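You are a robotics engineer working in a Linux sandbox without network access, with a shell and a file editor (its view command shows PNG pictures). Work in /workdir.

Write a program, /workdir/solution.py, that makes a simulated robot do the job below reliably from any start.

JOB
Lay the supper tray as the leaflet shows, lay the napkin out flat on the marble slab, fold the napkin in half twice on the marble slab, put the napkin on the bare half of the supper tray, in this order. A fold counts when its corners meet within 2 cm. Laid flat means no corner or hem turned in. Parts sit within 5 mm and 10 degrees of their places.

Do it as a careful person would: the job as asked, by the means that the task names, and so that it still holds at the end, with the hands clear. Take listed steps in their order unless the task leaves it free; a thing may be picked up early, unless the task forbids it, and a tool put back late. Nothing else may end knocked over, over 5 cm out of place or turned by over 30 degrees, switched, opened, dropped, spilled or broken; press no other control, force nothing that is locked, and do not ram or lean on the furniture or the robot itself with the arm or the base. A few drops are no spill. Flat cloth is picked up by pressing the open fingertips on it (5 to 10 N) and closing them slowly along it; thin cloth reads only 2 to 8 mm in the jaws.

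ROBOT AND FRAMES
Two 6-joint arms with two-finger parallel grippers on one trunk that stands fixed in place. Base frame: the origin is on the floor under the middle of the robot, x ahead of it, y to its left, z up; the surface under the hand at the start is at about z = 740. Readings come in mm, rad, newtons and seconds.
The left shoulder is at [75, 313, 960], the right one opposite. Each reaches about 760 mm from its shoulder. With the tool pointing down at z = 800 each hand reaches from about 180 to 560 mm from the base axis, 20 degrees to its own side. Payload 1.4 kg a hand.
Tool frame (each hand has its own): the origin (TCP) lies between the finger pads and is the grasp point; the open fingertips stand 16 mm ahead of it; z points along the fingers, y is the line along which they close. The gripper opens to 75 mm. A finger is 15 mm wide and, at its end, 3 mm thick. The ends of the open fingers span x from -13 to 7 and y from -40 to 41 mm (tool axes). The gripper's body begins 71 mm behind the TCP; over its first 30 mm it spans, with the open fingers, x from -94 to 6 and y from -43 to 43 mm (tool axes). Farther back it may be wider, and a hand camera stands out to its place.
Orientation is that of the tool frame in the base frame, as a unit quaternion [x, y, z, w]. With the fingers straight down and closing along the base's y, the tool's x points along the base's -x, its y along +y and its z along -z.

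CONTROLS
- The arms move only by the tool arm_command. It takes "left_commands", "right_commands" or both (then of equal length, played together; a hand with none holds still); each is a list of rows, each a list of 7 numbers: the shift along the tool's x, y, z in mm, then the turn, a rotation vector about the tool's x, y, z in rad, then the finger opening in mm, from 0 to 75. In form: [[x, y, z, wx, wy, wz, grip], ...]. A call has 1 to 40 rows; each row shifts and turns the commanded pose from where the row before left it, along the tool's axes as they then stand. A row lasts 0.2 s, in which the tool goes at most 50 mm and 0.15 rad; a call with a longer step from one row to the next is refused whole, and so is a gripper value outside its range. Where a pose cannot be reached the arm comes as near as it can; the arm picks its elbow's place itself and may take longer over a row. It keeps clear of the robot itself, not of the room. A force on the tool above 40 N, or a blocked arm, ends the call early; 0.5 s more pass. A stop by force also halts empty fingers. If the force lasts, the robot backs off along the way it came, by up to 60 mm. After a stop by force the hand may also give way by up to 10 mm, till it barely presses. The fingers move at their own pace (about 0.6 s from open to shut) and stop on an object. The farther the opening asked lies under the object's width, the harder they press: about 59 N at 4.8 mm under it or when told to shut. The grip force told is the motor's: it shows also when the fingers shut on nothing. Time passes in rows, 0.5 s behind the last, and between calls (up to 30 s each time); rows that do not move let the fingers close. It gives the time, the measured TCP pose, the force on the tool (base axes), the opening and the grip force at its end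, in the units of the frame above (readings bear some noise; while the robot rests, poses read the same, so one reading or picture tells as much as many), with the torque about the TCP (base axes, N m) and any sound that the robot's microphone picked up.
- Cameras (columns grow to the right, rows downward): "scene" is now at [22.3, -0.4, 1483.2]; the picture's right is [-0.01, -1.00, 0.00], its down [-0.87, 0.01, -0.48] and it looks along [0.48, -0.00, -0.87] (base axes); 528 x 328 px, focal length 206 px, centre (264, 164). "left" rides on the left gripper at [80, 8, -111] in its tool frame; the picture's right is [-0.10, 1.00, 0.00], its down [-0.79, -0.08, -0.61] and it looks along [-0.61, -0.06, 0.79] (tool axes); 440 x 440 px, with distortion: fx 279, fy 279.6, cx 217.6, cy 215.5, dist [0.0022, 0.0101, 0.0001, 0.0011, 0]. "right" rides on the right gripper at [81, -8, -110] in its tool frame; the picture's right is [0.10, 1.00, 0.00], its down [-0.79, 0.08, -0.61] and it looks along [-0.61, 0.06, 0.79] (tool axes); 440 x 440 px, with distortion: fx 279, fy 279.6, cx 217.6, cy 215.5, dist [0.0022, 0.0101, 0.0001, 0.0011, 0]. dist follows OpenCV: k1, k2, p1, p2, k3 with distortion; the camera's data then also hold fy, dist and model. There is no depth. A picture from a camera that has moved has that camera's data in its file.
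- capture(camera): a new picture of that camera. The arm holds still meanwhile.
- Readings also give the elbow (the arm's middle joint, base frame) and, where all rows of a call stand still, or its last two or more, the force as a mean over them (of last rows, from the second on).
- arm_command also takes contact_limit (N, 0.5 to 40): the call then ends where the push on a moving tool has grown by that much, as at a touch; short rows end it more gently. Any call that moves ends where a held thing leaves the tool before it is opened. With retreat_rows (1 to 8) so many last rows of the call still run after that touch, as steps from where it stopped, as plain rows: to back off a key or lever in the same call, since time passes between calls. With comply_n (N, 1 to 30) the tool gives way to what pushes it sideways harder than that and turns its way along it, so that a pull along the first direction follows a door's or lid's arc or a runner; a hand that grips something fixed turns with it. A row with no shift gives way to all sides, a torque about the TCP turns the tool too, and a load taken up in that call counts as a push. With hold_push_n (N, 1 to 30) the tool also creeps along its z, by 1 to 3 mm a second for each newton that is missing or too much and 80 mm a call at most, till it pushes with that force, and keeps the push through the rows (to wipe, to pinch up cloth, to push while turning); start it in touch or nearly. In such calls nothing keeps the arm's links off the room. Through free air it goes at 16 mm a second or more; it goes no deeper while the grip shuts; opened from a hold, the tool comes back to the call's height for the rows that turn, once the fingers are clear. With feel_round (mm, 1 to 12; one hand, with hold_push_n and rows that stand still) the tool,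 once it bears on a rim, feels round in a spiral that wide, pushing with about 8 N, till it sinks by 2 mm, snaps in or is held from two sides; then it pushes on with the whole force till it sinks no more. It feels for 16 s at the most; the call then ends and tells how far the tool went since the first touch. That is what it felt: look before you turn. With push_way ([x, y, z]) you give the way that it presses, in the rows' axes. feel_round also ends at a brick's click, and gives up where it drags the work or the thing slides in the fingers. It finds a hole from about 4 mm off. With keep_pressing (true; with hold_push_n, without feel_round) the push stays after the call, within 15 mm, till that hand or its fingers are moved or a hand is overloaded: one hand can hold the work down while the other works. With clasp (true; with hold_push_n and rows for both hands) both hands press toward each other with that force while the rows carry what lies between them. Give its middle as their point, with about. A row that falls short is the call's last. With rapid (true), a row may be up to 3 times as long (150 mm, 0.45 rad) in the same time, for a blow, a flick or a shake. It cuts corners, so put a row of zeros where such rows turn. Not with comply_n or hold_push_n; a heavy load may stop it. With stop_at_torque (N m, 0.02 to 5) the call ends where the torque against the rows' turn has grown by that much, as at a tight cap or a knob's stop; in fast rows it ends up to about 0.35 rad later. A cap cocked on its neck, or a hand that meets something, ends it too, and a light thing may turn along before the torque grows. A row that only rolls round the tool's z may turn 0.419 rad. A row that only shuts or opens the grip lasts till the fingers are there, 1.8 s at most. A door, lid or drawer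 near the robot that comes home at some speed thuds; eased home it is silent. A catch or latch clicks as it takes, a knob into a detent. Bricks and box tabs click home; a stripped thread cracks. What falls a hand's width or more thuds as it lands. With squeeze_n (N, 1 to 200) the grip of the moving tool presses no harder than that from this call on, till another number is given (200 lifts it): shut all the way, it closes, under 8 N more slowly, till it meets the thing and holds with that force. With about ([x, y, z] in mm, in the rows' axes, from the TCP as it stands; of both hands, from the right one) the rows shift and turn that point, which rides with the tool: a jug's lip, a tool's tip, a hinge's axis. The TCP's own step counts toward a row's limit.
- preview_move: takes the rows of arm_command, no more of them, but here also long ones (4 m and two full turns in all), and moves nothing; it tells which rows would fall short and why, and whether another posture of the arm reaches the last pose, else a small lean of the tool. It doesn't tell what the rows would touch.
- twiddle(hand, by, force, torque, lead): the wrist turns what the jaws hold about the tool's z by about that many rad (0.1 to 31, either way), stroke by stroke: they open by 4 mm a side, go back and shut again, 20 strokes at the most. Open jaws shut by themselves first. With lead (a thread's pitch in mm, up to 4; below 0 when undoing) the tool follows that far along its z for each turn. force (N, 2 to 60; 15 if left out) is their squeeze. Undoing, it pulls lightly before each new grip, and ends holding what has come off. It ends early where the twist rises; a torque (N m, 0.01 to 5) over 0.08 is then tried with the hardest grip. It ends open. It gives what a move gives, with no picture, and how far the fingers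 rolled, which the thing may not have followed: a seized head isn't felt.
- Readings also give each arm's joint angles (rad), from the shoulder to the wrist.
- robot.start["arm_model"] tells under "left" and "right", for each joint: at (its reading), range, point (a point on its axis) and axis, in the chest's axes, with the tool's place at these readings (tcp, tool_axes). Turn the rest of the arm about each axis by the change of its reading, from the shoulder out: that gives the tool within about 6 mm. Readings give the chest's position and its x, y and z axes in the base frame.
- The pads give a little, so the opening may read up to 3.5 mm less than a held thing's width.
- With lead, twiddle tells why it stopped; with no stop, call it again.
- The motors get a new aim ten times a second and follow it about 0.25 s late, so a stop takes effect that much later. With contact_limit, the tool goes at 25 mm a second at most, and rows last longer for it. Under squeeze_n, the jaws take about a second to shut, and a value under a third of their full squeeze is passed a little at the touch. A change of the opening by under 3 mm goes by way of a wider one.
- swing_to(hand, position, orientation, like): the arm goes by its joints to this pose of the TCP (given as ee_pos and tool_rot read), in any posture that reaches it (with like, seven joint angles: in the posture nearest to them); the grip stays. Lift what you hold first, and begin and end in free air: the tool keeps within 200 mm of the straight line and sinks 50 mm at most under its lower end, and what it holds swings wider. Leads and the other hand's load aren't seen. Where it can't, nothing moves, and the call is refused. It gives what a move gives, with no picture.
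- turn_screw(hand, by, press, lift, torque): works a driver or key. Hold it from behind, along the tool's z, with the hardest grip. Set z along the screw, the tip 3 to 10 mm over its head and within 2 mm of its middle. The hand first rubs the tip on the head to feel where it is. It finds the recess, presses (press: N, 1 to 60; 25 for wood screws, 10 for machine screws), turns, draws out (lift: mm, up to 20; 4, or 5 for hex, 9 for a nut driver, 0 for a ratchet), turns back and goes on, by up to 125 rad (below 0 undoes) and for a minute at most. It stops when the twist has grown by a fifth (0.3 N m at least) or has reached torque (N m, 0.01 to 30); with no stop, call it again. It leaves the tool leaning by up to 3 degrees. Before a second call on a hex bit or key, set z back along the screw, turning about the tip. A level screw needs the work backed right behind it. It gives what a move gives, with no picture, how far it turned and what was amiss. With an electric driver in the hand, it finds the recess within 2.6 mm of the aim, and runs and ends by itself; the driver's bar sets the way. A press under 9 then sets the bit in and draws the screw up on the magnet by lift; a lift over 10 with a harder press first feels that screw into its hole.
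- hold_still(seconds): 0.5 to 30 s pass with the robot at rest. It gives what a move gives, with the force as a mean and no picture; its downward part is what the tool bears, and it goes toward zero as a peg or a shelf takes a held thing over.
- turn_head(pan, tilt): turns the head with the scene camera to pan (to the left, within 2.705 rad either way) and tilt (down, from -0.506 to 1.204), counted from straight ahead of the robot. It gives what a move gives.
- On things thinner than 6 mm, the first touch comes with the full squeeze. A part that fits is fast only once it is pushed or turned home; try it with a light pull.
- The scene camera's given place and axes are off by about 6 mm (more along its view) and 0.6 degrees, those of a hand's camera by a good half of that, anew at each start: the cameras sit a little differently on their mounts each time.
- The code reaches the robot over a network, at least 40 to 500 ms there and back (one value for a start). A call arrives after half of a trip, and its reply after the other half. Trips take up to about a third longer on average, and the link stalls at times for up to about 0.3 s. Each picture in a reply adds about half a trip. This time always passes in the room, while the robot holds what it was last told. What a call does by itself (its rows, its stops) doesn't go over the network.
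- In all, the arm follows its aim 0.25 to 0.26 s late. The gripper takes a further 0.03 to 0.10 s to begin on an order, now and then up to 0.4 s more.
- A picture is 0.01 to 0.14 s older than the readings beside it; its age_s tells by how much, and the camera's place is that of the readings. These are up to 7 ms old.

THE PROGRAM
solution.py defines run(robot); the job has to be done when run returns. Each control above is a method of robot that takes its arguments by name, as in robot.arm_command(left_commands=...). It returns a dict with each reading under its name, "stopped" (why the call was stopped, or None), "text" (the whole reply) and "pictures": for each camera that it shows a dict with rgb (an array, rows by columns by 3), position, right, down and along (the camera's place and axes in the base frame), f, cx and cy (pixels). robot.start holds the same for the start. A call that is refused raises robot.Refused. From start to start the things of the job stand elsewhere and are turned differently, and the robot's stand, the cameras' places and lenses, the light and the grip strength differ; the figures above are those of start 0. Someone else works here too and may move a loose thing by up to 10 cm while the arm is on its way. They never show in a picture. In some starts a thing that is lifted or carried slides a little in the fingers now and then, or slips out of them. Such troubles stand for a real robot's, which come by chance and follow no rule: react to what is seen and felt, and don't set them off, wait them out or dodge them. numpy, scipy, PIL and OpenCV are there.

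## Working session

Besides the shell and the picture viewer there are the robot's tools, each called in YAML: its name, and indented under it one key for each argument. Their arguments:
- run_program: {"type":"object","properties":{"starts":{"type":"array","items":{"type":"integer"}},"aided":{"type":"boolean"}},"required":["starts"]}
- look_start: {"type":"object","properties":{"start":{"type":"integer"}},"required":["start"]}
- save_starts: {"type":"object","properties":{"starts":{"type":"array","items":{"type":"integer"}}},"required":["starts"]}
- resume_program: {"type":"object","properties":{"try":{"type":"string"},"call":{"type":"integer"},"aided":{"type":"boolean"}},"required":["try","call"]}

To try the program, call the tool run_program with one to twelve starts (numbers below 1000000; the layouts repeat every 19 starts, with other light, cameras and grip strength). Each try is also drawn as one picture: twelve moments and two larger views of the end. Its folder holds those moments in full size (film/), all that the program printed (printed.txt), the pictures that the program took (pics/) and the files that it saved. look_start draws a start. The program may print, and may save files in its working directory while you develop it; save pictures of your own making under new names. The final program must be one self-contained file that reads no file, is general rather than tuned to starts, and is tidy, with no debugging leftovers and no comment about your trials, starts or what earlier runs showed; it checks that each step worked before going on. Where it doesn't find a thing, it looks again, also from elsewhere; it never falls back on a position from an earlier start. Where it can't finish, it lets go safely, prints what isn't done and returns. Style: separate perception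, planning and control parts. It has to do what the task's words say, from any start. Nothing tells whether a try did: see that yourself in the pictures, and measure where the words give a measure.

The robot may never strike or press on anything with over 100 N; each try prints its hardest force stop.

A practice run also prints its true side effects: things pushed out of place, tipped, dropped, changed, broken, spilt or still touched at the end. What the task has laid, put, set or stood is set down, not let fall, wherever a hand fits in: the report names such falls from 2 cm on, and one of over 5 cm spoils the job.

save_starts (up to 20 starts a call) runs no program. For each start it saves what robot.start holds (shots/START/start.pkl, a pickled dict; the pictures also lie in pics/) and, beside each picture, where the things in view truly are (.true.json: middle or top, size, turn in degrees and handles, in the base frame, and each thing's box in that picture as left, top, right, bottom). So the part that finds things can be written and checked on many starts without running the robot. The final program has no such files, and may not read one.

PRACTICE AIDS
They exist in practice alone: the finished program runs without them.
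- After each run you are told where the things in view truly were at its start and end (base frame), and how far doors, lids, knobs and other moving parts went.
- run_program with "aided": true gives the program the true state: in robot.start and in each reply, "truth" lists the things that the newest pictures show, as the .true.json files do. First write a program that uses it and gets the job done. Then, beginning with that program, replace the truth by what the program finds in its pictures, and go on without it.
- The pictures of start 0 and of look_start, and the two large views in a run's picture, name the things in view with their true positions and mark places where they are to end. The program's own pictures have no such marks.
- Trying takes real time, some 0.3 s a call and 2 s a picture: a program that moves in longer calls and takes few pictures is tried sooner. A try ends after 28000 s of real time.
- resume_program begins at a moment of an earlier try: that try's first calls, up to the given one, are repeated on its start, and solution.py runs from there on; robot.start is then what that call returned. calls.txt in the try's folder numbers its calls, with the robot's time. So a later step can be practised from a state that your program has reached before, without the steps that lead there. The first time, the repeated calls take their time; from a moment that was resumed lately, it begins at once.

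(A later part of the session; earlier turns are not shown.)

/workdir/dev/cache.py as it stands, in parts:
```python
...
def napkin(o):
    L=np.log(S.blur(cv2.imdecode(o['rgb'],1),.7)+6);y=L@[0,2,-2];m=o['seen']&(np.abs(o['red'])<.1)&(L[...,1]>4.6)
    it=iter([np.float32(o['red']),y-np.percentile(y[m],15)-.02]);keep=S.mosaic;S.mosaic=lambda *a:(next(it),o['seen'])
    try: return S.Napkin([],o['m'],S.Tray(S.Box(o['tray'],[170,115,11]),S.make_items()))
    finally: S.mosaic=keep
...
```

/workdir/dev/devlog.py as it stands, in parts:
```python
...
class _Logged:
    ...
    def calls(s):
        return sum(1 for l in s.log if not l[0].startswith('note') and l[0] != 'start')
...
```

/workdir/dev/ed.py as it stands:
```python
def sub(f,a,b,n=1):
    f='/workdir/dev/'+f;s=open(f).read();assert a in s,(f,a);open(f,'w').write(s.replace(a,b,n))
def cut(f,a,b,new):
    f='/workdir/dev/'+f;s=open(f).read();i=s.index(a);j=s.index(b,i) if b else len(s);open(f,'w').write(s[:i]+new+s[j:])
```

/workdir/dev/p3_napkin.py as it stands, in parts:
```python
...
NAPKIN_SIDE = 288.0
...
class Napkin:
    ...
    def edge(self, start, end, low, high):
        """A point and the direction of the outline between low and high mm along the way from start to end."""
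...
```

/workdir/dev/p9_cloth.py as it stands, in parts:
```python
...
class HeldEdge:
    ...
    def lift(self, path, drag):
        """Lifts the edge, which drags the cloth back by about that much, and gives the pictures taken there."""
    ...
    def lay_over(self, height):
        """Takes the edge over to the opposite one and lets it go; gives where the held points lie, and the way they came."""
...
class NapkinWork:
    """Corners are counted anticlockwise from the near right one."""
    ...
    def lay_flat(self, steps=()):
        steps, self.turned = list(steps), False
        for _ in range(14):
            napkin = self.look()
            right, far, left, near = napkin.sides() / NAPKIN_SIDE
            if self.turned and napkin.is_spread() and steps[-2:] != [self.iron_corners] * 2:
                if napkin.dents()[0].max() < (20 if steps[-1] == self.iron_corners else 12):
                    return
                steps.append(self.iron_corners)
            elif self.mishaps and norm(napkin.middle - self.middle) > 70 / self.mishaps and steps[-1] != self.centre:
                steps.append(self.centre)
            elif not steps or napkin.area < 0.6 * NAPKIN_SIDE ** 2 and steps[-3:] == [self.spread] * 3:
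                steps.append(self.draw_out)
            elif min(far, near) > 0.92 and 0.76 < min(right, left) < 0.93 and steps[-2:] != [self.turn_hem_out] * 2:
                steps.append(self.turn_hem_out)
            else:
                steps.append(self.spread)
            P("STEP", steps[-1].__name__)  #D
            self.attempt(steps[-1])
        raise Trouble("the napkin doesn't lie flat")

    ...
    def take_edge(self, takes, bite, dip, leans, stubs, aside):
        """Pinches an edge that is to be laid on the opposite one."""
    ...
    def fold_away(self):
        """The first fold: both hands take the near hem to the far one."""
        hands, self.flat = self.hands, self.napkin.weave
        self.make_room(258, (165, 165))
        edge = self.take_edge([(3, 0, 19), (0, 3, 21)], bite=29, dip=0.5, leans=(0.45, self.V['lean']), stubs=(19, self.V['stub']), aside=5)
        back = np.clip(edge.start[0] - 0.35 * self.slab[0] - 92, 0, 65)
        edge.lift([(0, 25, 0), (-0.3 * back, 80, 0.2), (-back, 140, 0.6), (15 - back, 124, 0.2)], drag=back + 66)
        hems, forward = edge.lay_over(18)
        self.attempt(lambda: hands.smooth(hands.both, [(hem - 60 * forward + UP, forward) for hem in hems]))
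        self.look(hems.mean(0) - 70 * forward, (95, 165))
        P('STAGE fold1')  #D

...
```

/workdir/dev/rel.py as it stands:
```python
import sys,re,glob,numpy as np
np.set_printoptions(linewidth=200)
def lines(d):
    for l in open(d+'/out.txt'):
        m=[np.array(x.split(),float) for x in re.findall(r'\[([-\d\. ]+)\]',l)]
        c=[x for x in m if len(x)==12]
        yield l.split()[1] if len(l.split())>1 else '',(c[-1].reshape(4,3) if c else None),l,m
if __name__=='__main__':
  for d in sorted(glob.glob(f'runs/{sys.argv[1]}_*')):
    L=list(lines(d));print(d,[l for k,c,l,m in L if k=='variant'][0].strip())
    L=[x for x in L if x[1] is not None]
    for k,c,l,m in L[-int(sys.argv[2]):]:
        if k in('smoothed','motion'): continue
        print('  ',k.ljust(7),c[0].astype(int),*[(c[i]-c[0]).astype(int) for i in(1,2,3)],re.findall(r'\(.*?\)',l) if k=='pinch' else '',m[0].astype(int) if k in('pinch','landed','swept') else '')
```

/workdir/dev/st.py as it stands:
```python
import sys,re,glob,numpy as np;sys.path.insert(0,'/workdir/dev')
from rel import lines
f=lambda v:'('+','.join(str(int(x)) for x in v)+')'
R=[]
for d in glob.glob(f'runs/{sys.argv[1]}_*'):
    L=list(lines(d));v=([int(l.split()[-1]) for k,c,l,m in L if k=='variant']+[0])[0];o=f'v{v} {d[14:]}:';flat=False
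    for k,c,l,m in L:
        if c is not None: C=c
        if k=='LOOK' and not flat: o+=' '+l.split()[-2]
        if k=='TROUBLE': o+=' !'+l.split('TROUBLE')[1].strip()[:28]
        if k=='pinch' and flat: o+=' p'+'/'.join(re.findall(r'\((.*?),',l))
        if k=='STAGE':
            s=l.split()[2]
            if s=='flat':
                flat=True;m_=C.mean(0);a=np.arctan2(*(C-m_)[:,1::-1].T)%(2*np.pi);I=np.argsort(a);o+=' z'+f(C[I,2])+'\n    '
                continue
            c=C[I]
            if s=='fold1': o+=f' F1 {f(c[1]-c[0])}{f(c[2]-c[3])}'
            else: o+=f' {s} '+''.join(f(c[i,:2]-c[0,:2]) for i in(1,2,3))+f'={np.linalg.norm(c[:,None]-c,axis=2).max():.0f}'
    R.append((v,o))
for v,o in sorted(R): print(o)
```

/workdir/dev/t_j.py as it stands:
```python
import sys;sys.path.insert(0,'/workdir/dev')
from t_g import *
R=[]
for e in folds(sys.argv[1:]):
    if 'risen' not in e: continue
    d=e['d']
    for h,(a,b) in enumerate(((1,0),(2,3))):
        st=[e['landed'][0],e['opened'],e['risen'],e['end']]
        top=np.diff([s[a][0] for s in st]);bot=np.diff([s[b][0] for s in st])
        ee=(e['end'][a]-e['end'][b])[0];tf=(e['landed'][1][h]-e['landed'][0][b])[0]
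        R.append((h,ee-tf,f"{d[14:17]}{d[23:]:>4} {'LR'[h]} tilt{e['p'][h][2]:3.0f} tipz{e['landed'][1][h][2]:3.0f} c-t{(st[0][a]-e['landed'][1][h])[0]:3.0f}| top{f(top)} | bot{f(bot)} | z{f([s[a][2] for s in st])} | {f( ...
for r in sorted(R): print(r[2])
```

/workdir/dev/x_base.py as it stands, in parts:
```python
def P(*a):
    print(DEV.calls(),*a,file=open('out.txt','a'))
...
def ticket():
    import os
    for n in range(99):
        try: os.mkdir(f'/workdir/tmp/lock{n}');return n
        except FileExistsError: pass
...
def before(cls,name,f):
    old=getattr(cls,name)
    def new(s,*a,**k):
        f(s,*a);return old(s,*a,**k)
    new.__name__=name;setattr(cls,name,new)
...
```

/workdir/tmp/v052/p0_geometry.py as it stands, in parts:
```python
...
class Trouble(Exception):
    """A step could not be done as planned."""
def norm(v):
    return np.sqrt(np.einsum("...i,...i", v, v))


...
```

View /workdir/tmp/b.png

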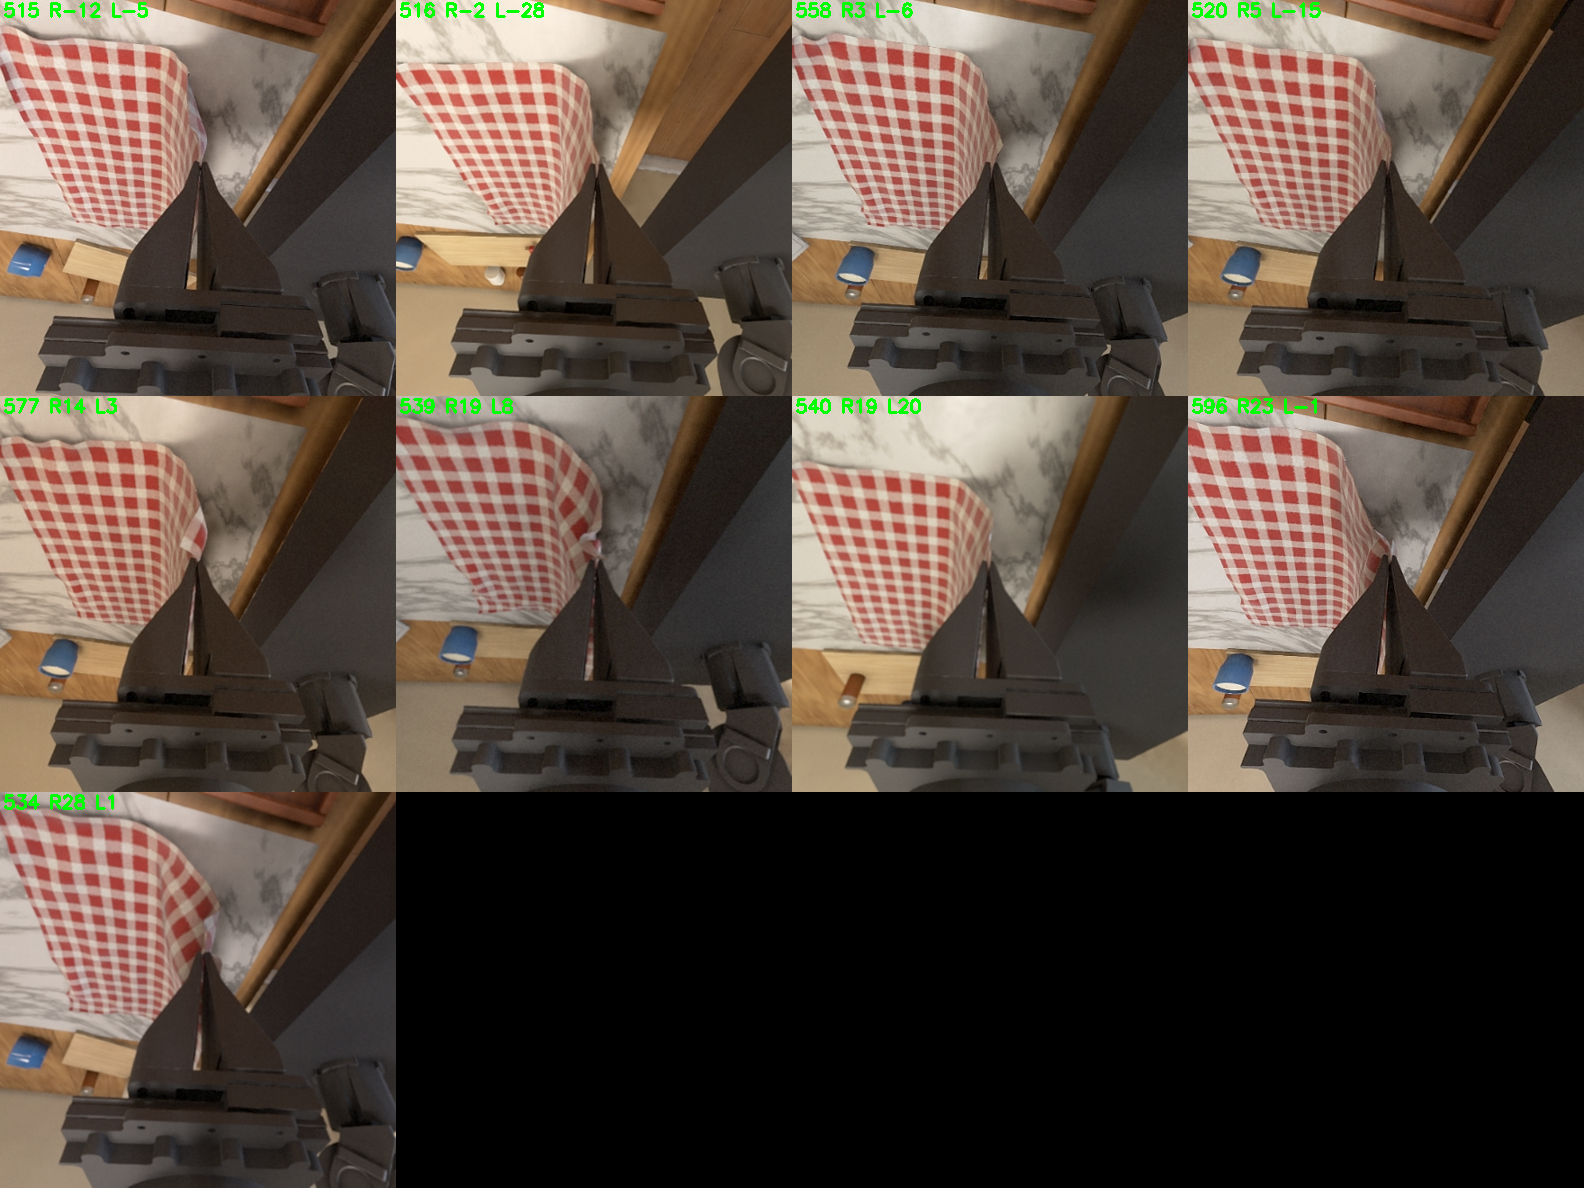

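View /workdir/tmp/a.png

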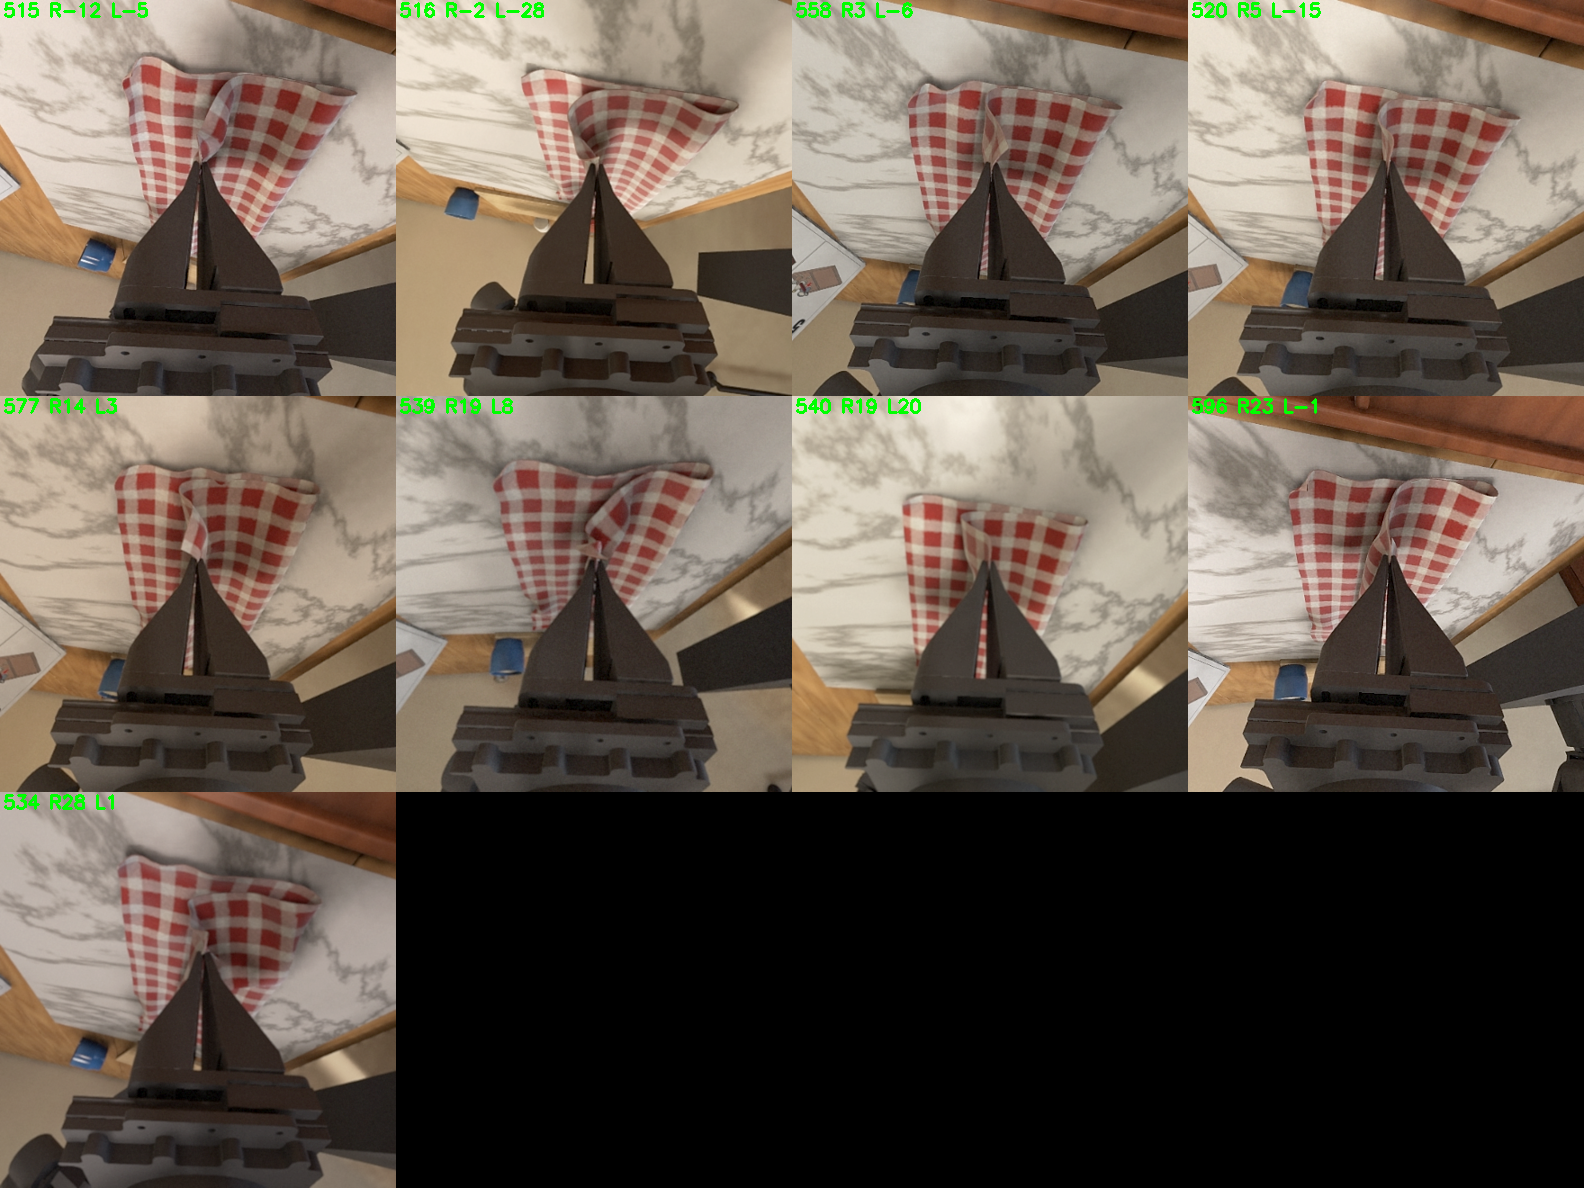

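```bash
cd /workdir; python3 dev/t_i.py 052; python3 dev/st.py 052 | grep -v '^v' | cut -c1-250; python3 dev/t_rw.py 0 right 0 0 440 300 0.8 5 052; cp tmp/a.png tmp/b.png;  python3 dev/sv.py 052 fold1 110 180 1 5
```

```text
         op yaw tlt| C-tip flat | D-tip flat | C pinch    | D pinch    | C w1       | D w1       | tf |C-B end |D-C end
052 458  21  62   0| -40 -43   5| -47 -43   1| -36 -40  -5| -47 -41  -8| -57 -18 -23| -39-120 -81| -19|  19 -44| -13-114 158
052 459  28  11  -5| -54 -42   3| -51 -42   1| -25 -30  10| -19 -23  10| -54   5  14| -44   3   4| -17|  11  14|   9 -24 159
052 463  22  25   0| -32 -35   7| -46 -31   1| -17 -27  27| -21 -26  14| -24 -17  26| -15 -24  11| -13|  52  62| -12 -43 161
052 464  25   2   0| -58 -41   1| -60 -33   1| -42 -35  12| -45 -29   8| -49 -26   9| -49 -23   5| -31|   5  12|   0 -31 163
052 477  31   3   0| -42 -42   9| -37 -35   7| -34 -36  12| -31 -35   2| -39 -28   1|  20 -33 -32| -14|  14  26|  54 -49 204
052 478  20  78   0| -50 -32  14| -41 -15   1| -31 -19  -6| -46  -8 -10| -15  23 -32| -43 -95 -82| -19|  39 -54| -55-144 149
052 482  27  11   0| -42 -36   3| -36 -21   1|  -7 -21  23| -12  -1  -1|  -9 -16  27| -12  -4  -1| -20|  29  37|  19 -30 157
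052 483  37   1   0| -52 -35   1| -39 -37   1| -31 -34  23| -22 -31  -7| -20 -35  10| -11 -34  -6| -32|  17 -10|   6 -13 147
052 501  23 -23   0| -26 -38   1| -48 -29   1|  -7  -1   1| -38 -20  -5|  -7  -4   1| -32-104 -81| -11|  38  17| -39-222 206
052 502  24   5   0| -39 -19   2| -24 -19   1| -16 -33   2|  -8 -16   4| -17 -29  -2|  -7 -14   4| -26|  20  11|  18 -24 172
     p1.6/1.6 F1 (9,10,13)(-9,-17,13) p2.0 fold2 (9,-8)(48,-62)(-7,-206)=206 ironed (9,-8)(45,-64)(-8,-208)=208 ironed (10,-8)(42,-67)(-2,-210)=210 ironed (10,-7)(44,-68)(7,-213)=213
     p1.7/1.7 F1 (-11,5,8)(7,0,4) p2.1 fold2 (-11,3)(8,-41)(-5,-155)=158 ironed (-11,1)(-1,-32)(-4,-156)=157 ironed (-11,2)(-4,-26)(-5,-153)=155 ironed (-12,2)(-4,-23)(-5,-150)=152
     p1.7/1.7 F1 (8,2,10)(22,-9,0) p2.3 !a layer of the napkin stayed p2.3 fold2 (9,-4)(47,13)(8,-209)=226 ironed (9,-5)(36,29)(7,-213)=244 ironed (7,-6)(-4,4)(9,-215)=219 ironed (7,-5)(8,27)(9,-216)=243
     p1.7/1.7 F1 (-9,1,10)(2,-8,0) p2.5 fold2 (-11,-3)(-6,9)(-6,-22)=32 ironed (-11,-2)(-7,9)(-10,-12)=22 p2.5 tray (1,9)(12,4)(-9,17)=26
     !the napkin can't be reached  !the fingers closed on nothin p1.7/8.5 !the cloth is wedged between  p1.6/1.7 F1 (27,9,12)(-5,-7,2) p3.1 fold2 (24,7)(38,33)(92,-16)=94 ironed (23,7)(31,36)(50,-3)=50 ironed (23,8)(30,37)(29,-3)=49 ironed (24,8)(29,
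     p1.7/1.7 F1 (-9,8,12)(-15,0,1) p8.2 !the cloth is wedged between  p7.1 !the cloth is wedged between  p2.4 fold2 (-9,4)(11,15)(29,-9)=41 ironed (-8,5)(5,20)(16,10)=26 even (-11,4)(-1,17)(9,8)=22 p2.7 tray (7,2)(44,-49)(31,-58)=68
     p1.6/2.0 F1 (-11,-2,12)(-3,0,2) p2.8 fold2 (-9,-7)(2,7)(11,-17)=26 ironed (-10,-6)(-2,11)(3,-15)=27 even (-10,-6)(-3,13)(2,-5)=22 p2.4 tray (-5,2)(23,-21)(5,-27)=38
     p1.7/2.0 F1 (0,9,13)(-13,2,0) p3.7 fold2 (-2,2)(15,-8)(21,-21)=38 ironed (-2,1)(11,-6)(12,-13)=25 even (0,0)(11,-8)(11,-14)=28 p2.4 tray (-1,-1)(-9,-9)(-19,-9)=30
     p1.8/1.9 F1 (-1,0,11)(14,-4,6) p2.2 fold2 (-1,-3)(51,59)(39,16)=81 ironed (-1,-4)(5,65)(10,18)=69 ironed (-1,-4)(2,64)(6,19)=68 ironed (-1,-4)(1,64)(6,20)=68
     p1.5/1.9 F1 (-7,4,9)(-6,-15,2) p2.7 fold2 (-7,1)(22,38)(41,8)=50 ironed (-7,1)(20,39)(33,11)=47 ironed (-7,1)(19,39)(31,10)=46 ironed (-7,1)(19,39)(30,11)=46
```

View /workdir/tmp/b.png

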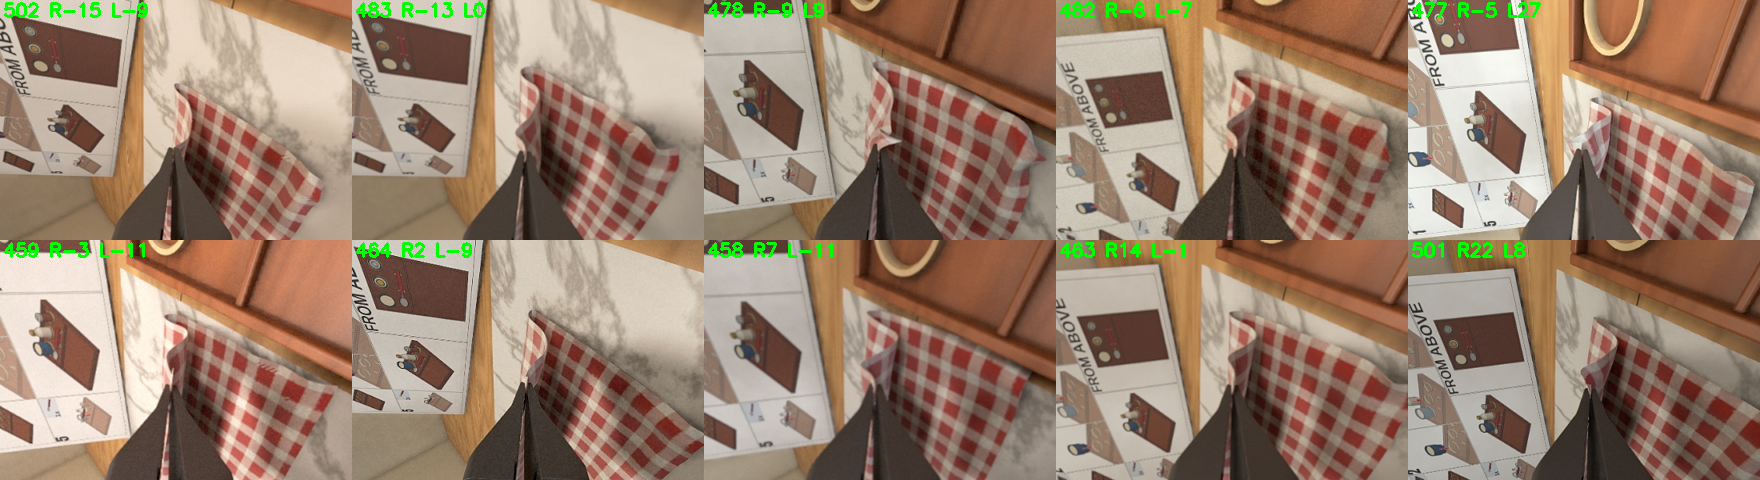

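View /workdir/tmp/a.png

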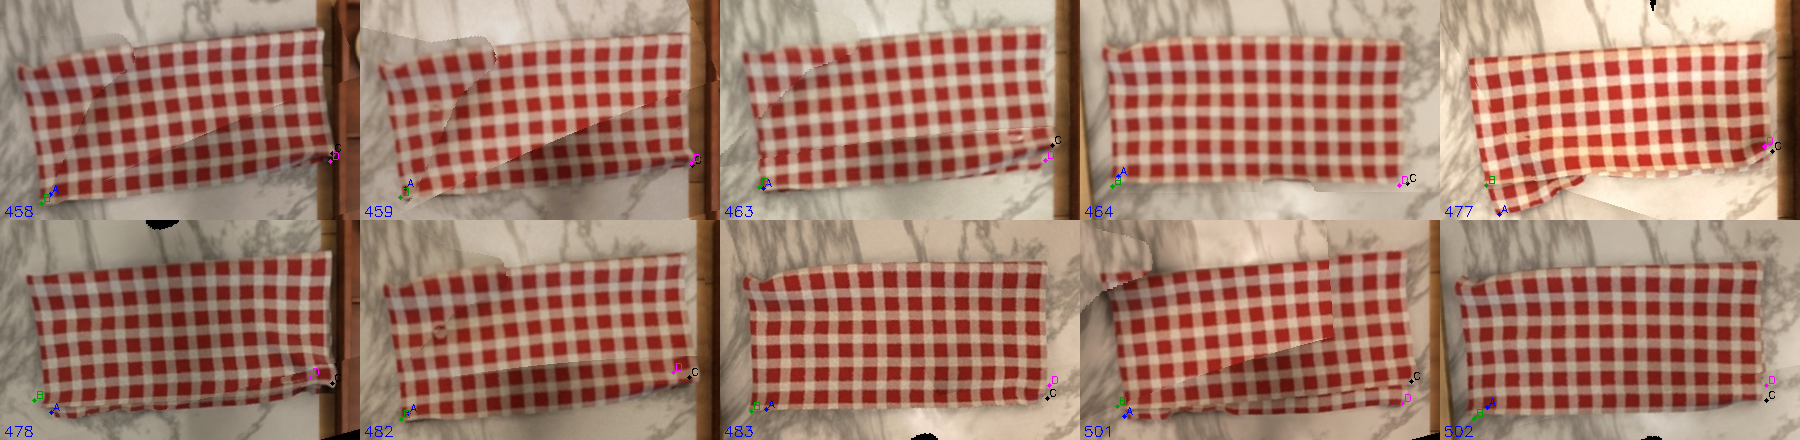

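```bash
cd /workdir; f=$(ls -d runs/036_* | head -1)/solution.py; awk '/    def fold\(self/,/    def fold_leftward/' $f | grep -v '#D$' | cut -c1-170; g=$(ls -d runs/042_* | head -1)/solution.py; diff <(awk '/    def fold\(self/,/    def fold_leftward/' $f) <(awk '/    def fold\(self/,/    def fold_leftward/' $g) | grep '^>' | cut -c1-170; python3 dev/t_j.py 036; python3 dev/st.py 036 | cut -c1-100
```

```text
    def fold(self, arms, takes, lift, dip, bite, stubs, aside, drag, lean, end):
        """Takes an edge over to the opposite one, and follows that one if it slides meanwhile."""
        hands, napkin = self.hands, self.napkin
        goals, inwards = np.swapaxes([napkin.hem_point((2 * a - b) % 4, (a + 2) % 4, distance) for a, b, distance in takes], 0, 1)
        ahead = -unit(inwards.sum(0))
        across, sides = np.cross(UP, ahead), np.linspace(1, -1, len(arms))[:, None] * (len(arms) - 1)
        starts, held = hands.pinch(arms, self.plan_hems(takes, [(goal, heading(ahead)) for goal in goals], pinch_track(bite + 12, bite / 2 - 1, dip), bite))
        held = [about(UP, wrap(heading(ahead) - heading(axes[:, 1]), np.pi)) @ axes for axes in held]
        motions = [(np.eye(3), -drag * ahead)] * len(arms)

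        def go(ends, forward, *path, step=10):
            hands.carry(arms, [[(end + d * forward + z * UP, about(np.cross(UP, forward), share * lean) @ axes)
                                for end, axes in zip(ends, held)] for d, z, share in path], step)

        def watch():
            views = [arm.look() for arm in arms]
            motions[:] = agreeing([napkin.motion(view, ahead, *motion) for view, motion in zip(views, motions)], goals, across)
            return views

        def landing():
            ends = np.array([spin @ goal + shift for goal, (spin, shift) in zip(goals, motions)])
            leftward = unit(ends[0] - ends[-1] + motions[0][0] @ across)
            forward = np.cross(leftward, UP)
            return ends.mean(0) + (sides * half + aside) * leftward - np.outer(stubs, forward), forward

        go(starts + TAUT * sides * across, ahead, *lift)
        views = watch()
        if len(arms) == 1 and napkin.still_lies(views[0], takes[0][0]):
            go(starts, ahead, (30, 50, 0), (0, 11, 0))
            hands.let_go(arms, -ahead, 10)
            raise Trouble("a layer of the napkin stayed behind")
        half = norm(arms[0].tips() + arms[0].miss() - arms[-1].tips() - arms[-1].miss()) / 2 + 2
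        free = NAPKIN_SIDE / 2 - STUB
        go(*landing(), (4 - free, free - 6, 0.1), (-0.55 * free, 0.78 * free, 0.4), (-0.27 * free, 0.43 * free, 0.8))
        watch()
        ends, forward = landing()
        go(ends, forward, (-10, end[0] + 10, 1), (-3, end[0], 1), (0, end[0], 1), step=5)
        for arm in arms:
            arm.settle(1.5, 3)
        hands.let_slip(arms, forward, end[1])
        return ends + np.outer(stubs, forward), forward

    def fold_away(self):
        """The first fold: both hands take the near hem to the far one."""
        hands, near = self.hands, self.napkin.frame()[:, 0].min()
        if near < 243:
            self.slide(np.array([258 - near, 0, 0]))
            self.look()
        hems, forward = self.fold(hands.both, [(3, 0, 16), (0, 3, 12)], [(0, 25, 0), (0, 80, 0), (0, 140, 0)],
                                  0.5, self.V['bite1'], (29, 33), 6, 62, 0, (16, 3))
        self.folded = hems.mean(0) - 70 * forward
        hands.smooth(hands.both, [(hem - 60 * forward + UP, forward) for hem in hems])

    def fold_leftward(self):
>         go(*landing(), (4 - free, free - 6, 0.2), (-0.55 * free, 0.78 * free, 0.55), (-0.27 * free, 0.43 * free, 0.9))
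>                                   0.5, 28, (21, 34), 6, 62, 0, (16, 3))
>         self.attempt(lambda: hands.smooth(hands.both, [(hem - 60 * forward + UP, forward) for hem in hems]))
>         self.look(self.folded, (95, 165))
>         P('STAGE fold1')  #D
036 122 L tilt  0 tipz 15 c-t -9| top  21   0   0 | bot   0   0   0 | z  14  13  13  13 |  -39 -27  12
036 124 L tilt  0 tipz 17 c-t -1| top  20   0   0 | bot   0   0   0 | z  33  14  14  14 |  -38 -19  19
036 141 L tilt  0 tipz 16 c-t  0| top  22   0   0 | bot   1   0   0 | z  30   1   1   1 |  -30  -9  21
036 117 L tilt -4 tipz 17 c-t  2| top  21   0   0 | bot   0   0   0 | z  30   1   1   1 |  -28  -5  23
036 128 L tilt  0 tipz 17 c-t  4| top  20   0   0 | bot   1   0   0 | z  32   2   2   2 |  -31  -8  23
036 143 L tilt-10 tipz 16 c-t -1| top  26   0   0 | bot   2   0   0 | z  30  10  10  10 |  -31  -8  23
036 121 L tilt  0 tipz 17 c-t  3| top  22   0   0 | bot   0   0   0 | z  31   2   2   2 |  -28  -3  25
036 136 L tilt  0 tipz 15 c-t  1| top  28   0   0 | bot   3   0   0 | z  32   3   3   3 |  -26   0  26
036 135 L tilt  0 tipz 18 c-t  3| top  28   0   0 | bot   1   0   0 | z  30   4   4   4 |  -31  -1  30
036 135 R tilt  0 tipz 16 c-t  3| top   2  12   0 | bot   0   0   0 | z  25  32  35  35 |  -34 -17  17
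036 136 R tilt  5 tipz 16 c-t  0| top  23   0   0 | bot   6   0   0 | z  14  23  23  23 |  -24  -7  17
036 121 R tilt  5 tipz 15 c-t -7| top  25   0   0 | bot  -1   0   0 | z  10  29  29  29 |  -31 -12  19
036 141 R tilt 10 tipz 14 c-t  2| top  20   0   0 | bot   1   0   0 | z  14  16  16  16 |  -29  -8  21
036 122 R tilt 10 tipz 17 c-t  2| top  22   0   0 | bot   2   0   0 | z  17  19  19  19 |  -14   8  22
036 128 R tilt  5 tipz 21 c-t  5| top  21   0   0 | bot   2   0   0 | z  20  15  15  15 |  -29  -5  24
036 124 R tilt  4 tipz 16 c-t  0| top  29   1   0 | bot   1   0   0 | z  27  14  15  15 |  -27   2  29
036 143 R tilt  0 tipz 16 c-t  2| top  31   0   0 | bot   0   0   0 | z  22  18  18  18 |  -29   4  33
036 117 R tilt  5 tipz 19 c-t  0| top  34   8   0 | bot   0   0   0 | z  28  26   1   1 |  -34   8  42
v0 117: 0.32 0.4 0.95 !the fingers closed on nothin 0.94 0.96 z(1,16,8,14)
     p1.6/1.6 F1 (-5,10,0)(8,8,-13) F1 (-6,8,0)(10,10,-11) p2.5 fold2 (-6,7)(0,28)(-32,-56)=91 irone
v1 128: 0.32 0.42 0.86 0.95 z(8,16,1,12)
     p1.7/1.7 F1 (-8,6,-1)(-5,1,3) F1 (-14,2,-1)(-4,0,3) p2.6 fold2 (-14,2)(-21,29)(-10,9)=36 ironed
v2 116: 0.32 0.38 0.94 0.97 z(10,15,1,17)
     p1.5/1.5
v3 124: 0.32 0.45 0.87 0.91 0.93 z(7,15,8,15)
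     p1.8/1.8 F1 (-19,15,3)(2,7,4) F1 (-18,14,2)(6,5,2) p8.0 fold2 (-19,13)(8,12)(1,-1)=27 ironed (-
v4 122: 0.32 0.41 0.9 0.95 0.95 z(11,24,6,19)
     p1.4/1.7 F1 (-27,4,3)(8,-8,4) F1 (-28,1,-4)(18,-6,3) p3.9 fold2 (-28,-1)(6,12)(-6,3)=41 ironed 
v5 135: 0.32 0.39 0.95 0.97 0.97 z(1,14,1,14)
     p1.6/1.9 F1 (-1,4,2)(-17,13,21) F1 (-2,3,1)(-12,21,21) p3.4 fold2 (-2,3)(7,4)(-38,-73)=90 irone
v6 143: 0.32 0.4 0.9 0.97 0.97 z(13,16,2,15)
     p1.9/1.9 F1 (-8,4,1)(4,0,3) F1 (-9,2,0)(0,3,-1) p3.0 fold2 (-8,1)(5,-1)(2,-4)=13 ironed (-7,1)(
v7 136: 0.32 0.42 0.87 0.96 z(16,16,8,21)
     p1.7/1.7 F1 (0,6,1)(-7,0,6) F1 (-1,6,1)(5,3,2) p2.9 fold2 (-1,5)(-12,15)(-21,11)=29 ironed (0,5
v8 121: 0.32 0.42 0.82 0.96 z(1,15,1,19)
     p1.6/1.8 F1 (-3,5,1)(-12,-4,11) F1 (-2,4,1)(8,7,4) p2.7 fold2 (-2,3)(-20,26)(-23,14)=33 ironed 
v9 141: 0.32 0.41 0.86 0.96 0.97 z(3,16,1,17)
     p1.9/1.6 F1 (-9,11,-1)(-8,5,-1) F1 (-14,8,0)(-4,5,1) p2.8 fold2 (-14,4)(-13,18)(-6,4)=23 ironed
v10 147: 0.32 0.43 0.9 0.97 0.97 z(9,13,4,10)
     !the fingers closed on nothin !the fingers closed on nothin p1.4/1.7 F1 (-19,8,-6)(-8,2,7) F1 (
v11 140: 0.32 0.44 !the napkin slipped, or a han 0.31 0.29 0.32 0.26 0.25 0.25 0.25 0.24 0.24 0.24 0
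```

```bash
cd /workdir/dev; cat > /tmp/e.py <<'E'
from ed import *
F='p9_cloth.py'
cut(F,"        edge = self.take_edge([(3, 0, 19)","        hems, forward = edge.lay_over(18)",'''        edge = self.take_edge([(3, 0, 17), (0, 3, self.V['inset'])], bite=29, dip=0.5, leans=(0.45, 0), stubs=(18, 29), aside=4)
        back = np.clip(edge.start[0] - 215, 0, 65)
        edge.lift([(0, 25, 0), (-0.4 * back, 60, 0.3), (-back, 76, 0.6), (50 - back, 92, 0.2)], drag=back + 18)
''')
sub(F,"            elif not steps or napkin.area < 0.6 * NAPKIN_SIDE ** 2 and steps[-3:] == [self.spread] * 3:","            elif not steps or napkin.area < 0.6 * NAPKIN_SIDE ** 2 and steps[-3:] == [self.spread] * 3:")
sub(F,"            elif self.mishaps and norm(","            elif 0 < self.mishaps < 3 and steps[-1] == self.draw_out and napkin.area < 0.37 * NAPKIN_SIDE ** 2:\n                steps.append(self.draw_out)\n            elif self.mishaps and norm(")
E
PYTHONPATH=. python3 /tmp/e.py; cat > x_full.py <<'E'

n=ticket()
NapkinWork.V=[dict(inset=13),dict(inset=20)][n%2]
def _no_redo(s,steps=()):
    if steps: raise Trouble('no redo')
def _cap(s,*a):
    if CAP and DEV.calls()>CAP and not hasattr(s,'flat'): raise Trouble('cap')
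CAP=0
before(NapkinWork,'lay_flat',_no_redo)
before(NapkinWork,'look',_cap)
before(TrayWork,'lay_all',lambda s:P('variant',n))
E
echo 'CAP=175' >> x_cloth.py
cd ..; sh b.sh x_full.py x_cloth.py; for s in 8; do ST=3 python3 dev/fake.py $s 2>&1 | tail -3; python3 dev/fake.py $s; grep -h "watch\|landed\|SLIDE\|carry" tmp/out.txt | tail -7 | cut -c1-90; done
```

```text
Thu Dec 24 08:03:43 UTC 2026
FileNotFoundError: [Errno 2] No such file or directory: '/workdir/runs/None/log.pkl'


real time 42 cpu 36 MB 317
8 ['13 [(2.5, -39, 0', '28 [(2.5, 88, -14), (2.5, 120, 10', '60 [(2.5, -22, 20), (2.5, -22, -9', '88 [(2.5, -89, 0), (2.5, 89, 10', '123 [(2.5, 0, 0', '187 [(2.5, -45, 0'] 

91 watch [-78   0 -78   0] [266 280  93 265   8  94] [353 191   1 363  66   1 297  11   1 
94 watch [-78   0 -78   0] [418 285  52 405  12  53] [353 191   1 363  66   1 297  11   1 
101 landed [449 284  21 437  13  22] [[-33, 0, -90], [1, 17, 90]] [353 191   1 363  66   1
125 watch [ 0 -9] [369 108  87] [353 191   1 363  66   1 297  11   1 220 159   1] 1 800.0
127 watch [ 0 -9] [375 210  51] [353 191   1 363  66   1 297  11   1 220 159   1] 1 800.0
131 landed [375 241  27] [[0, -87, 0]] [353 191   1 363  66   1 297  11   1 220 159   1] 1
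191 landed [ 243 -247   24] [-56] [ 3. -1.  4.] [353 191   1 363  66   1 297  11   1 220 1
```

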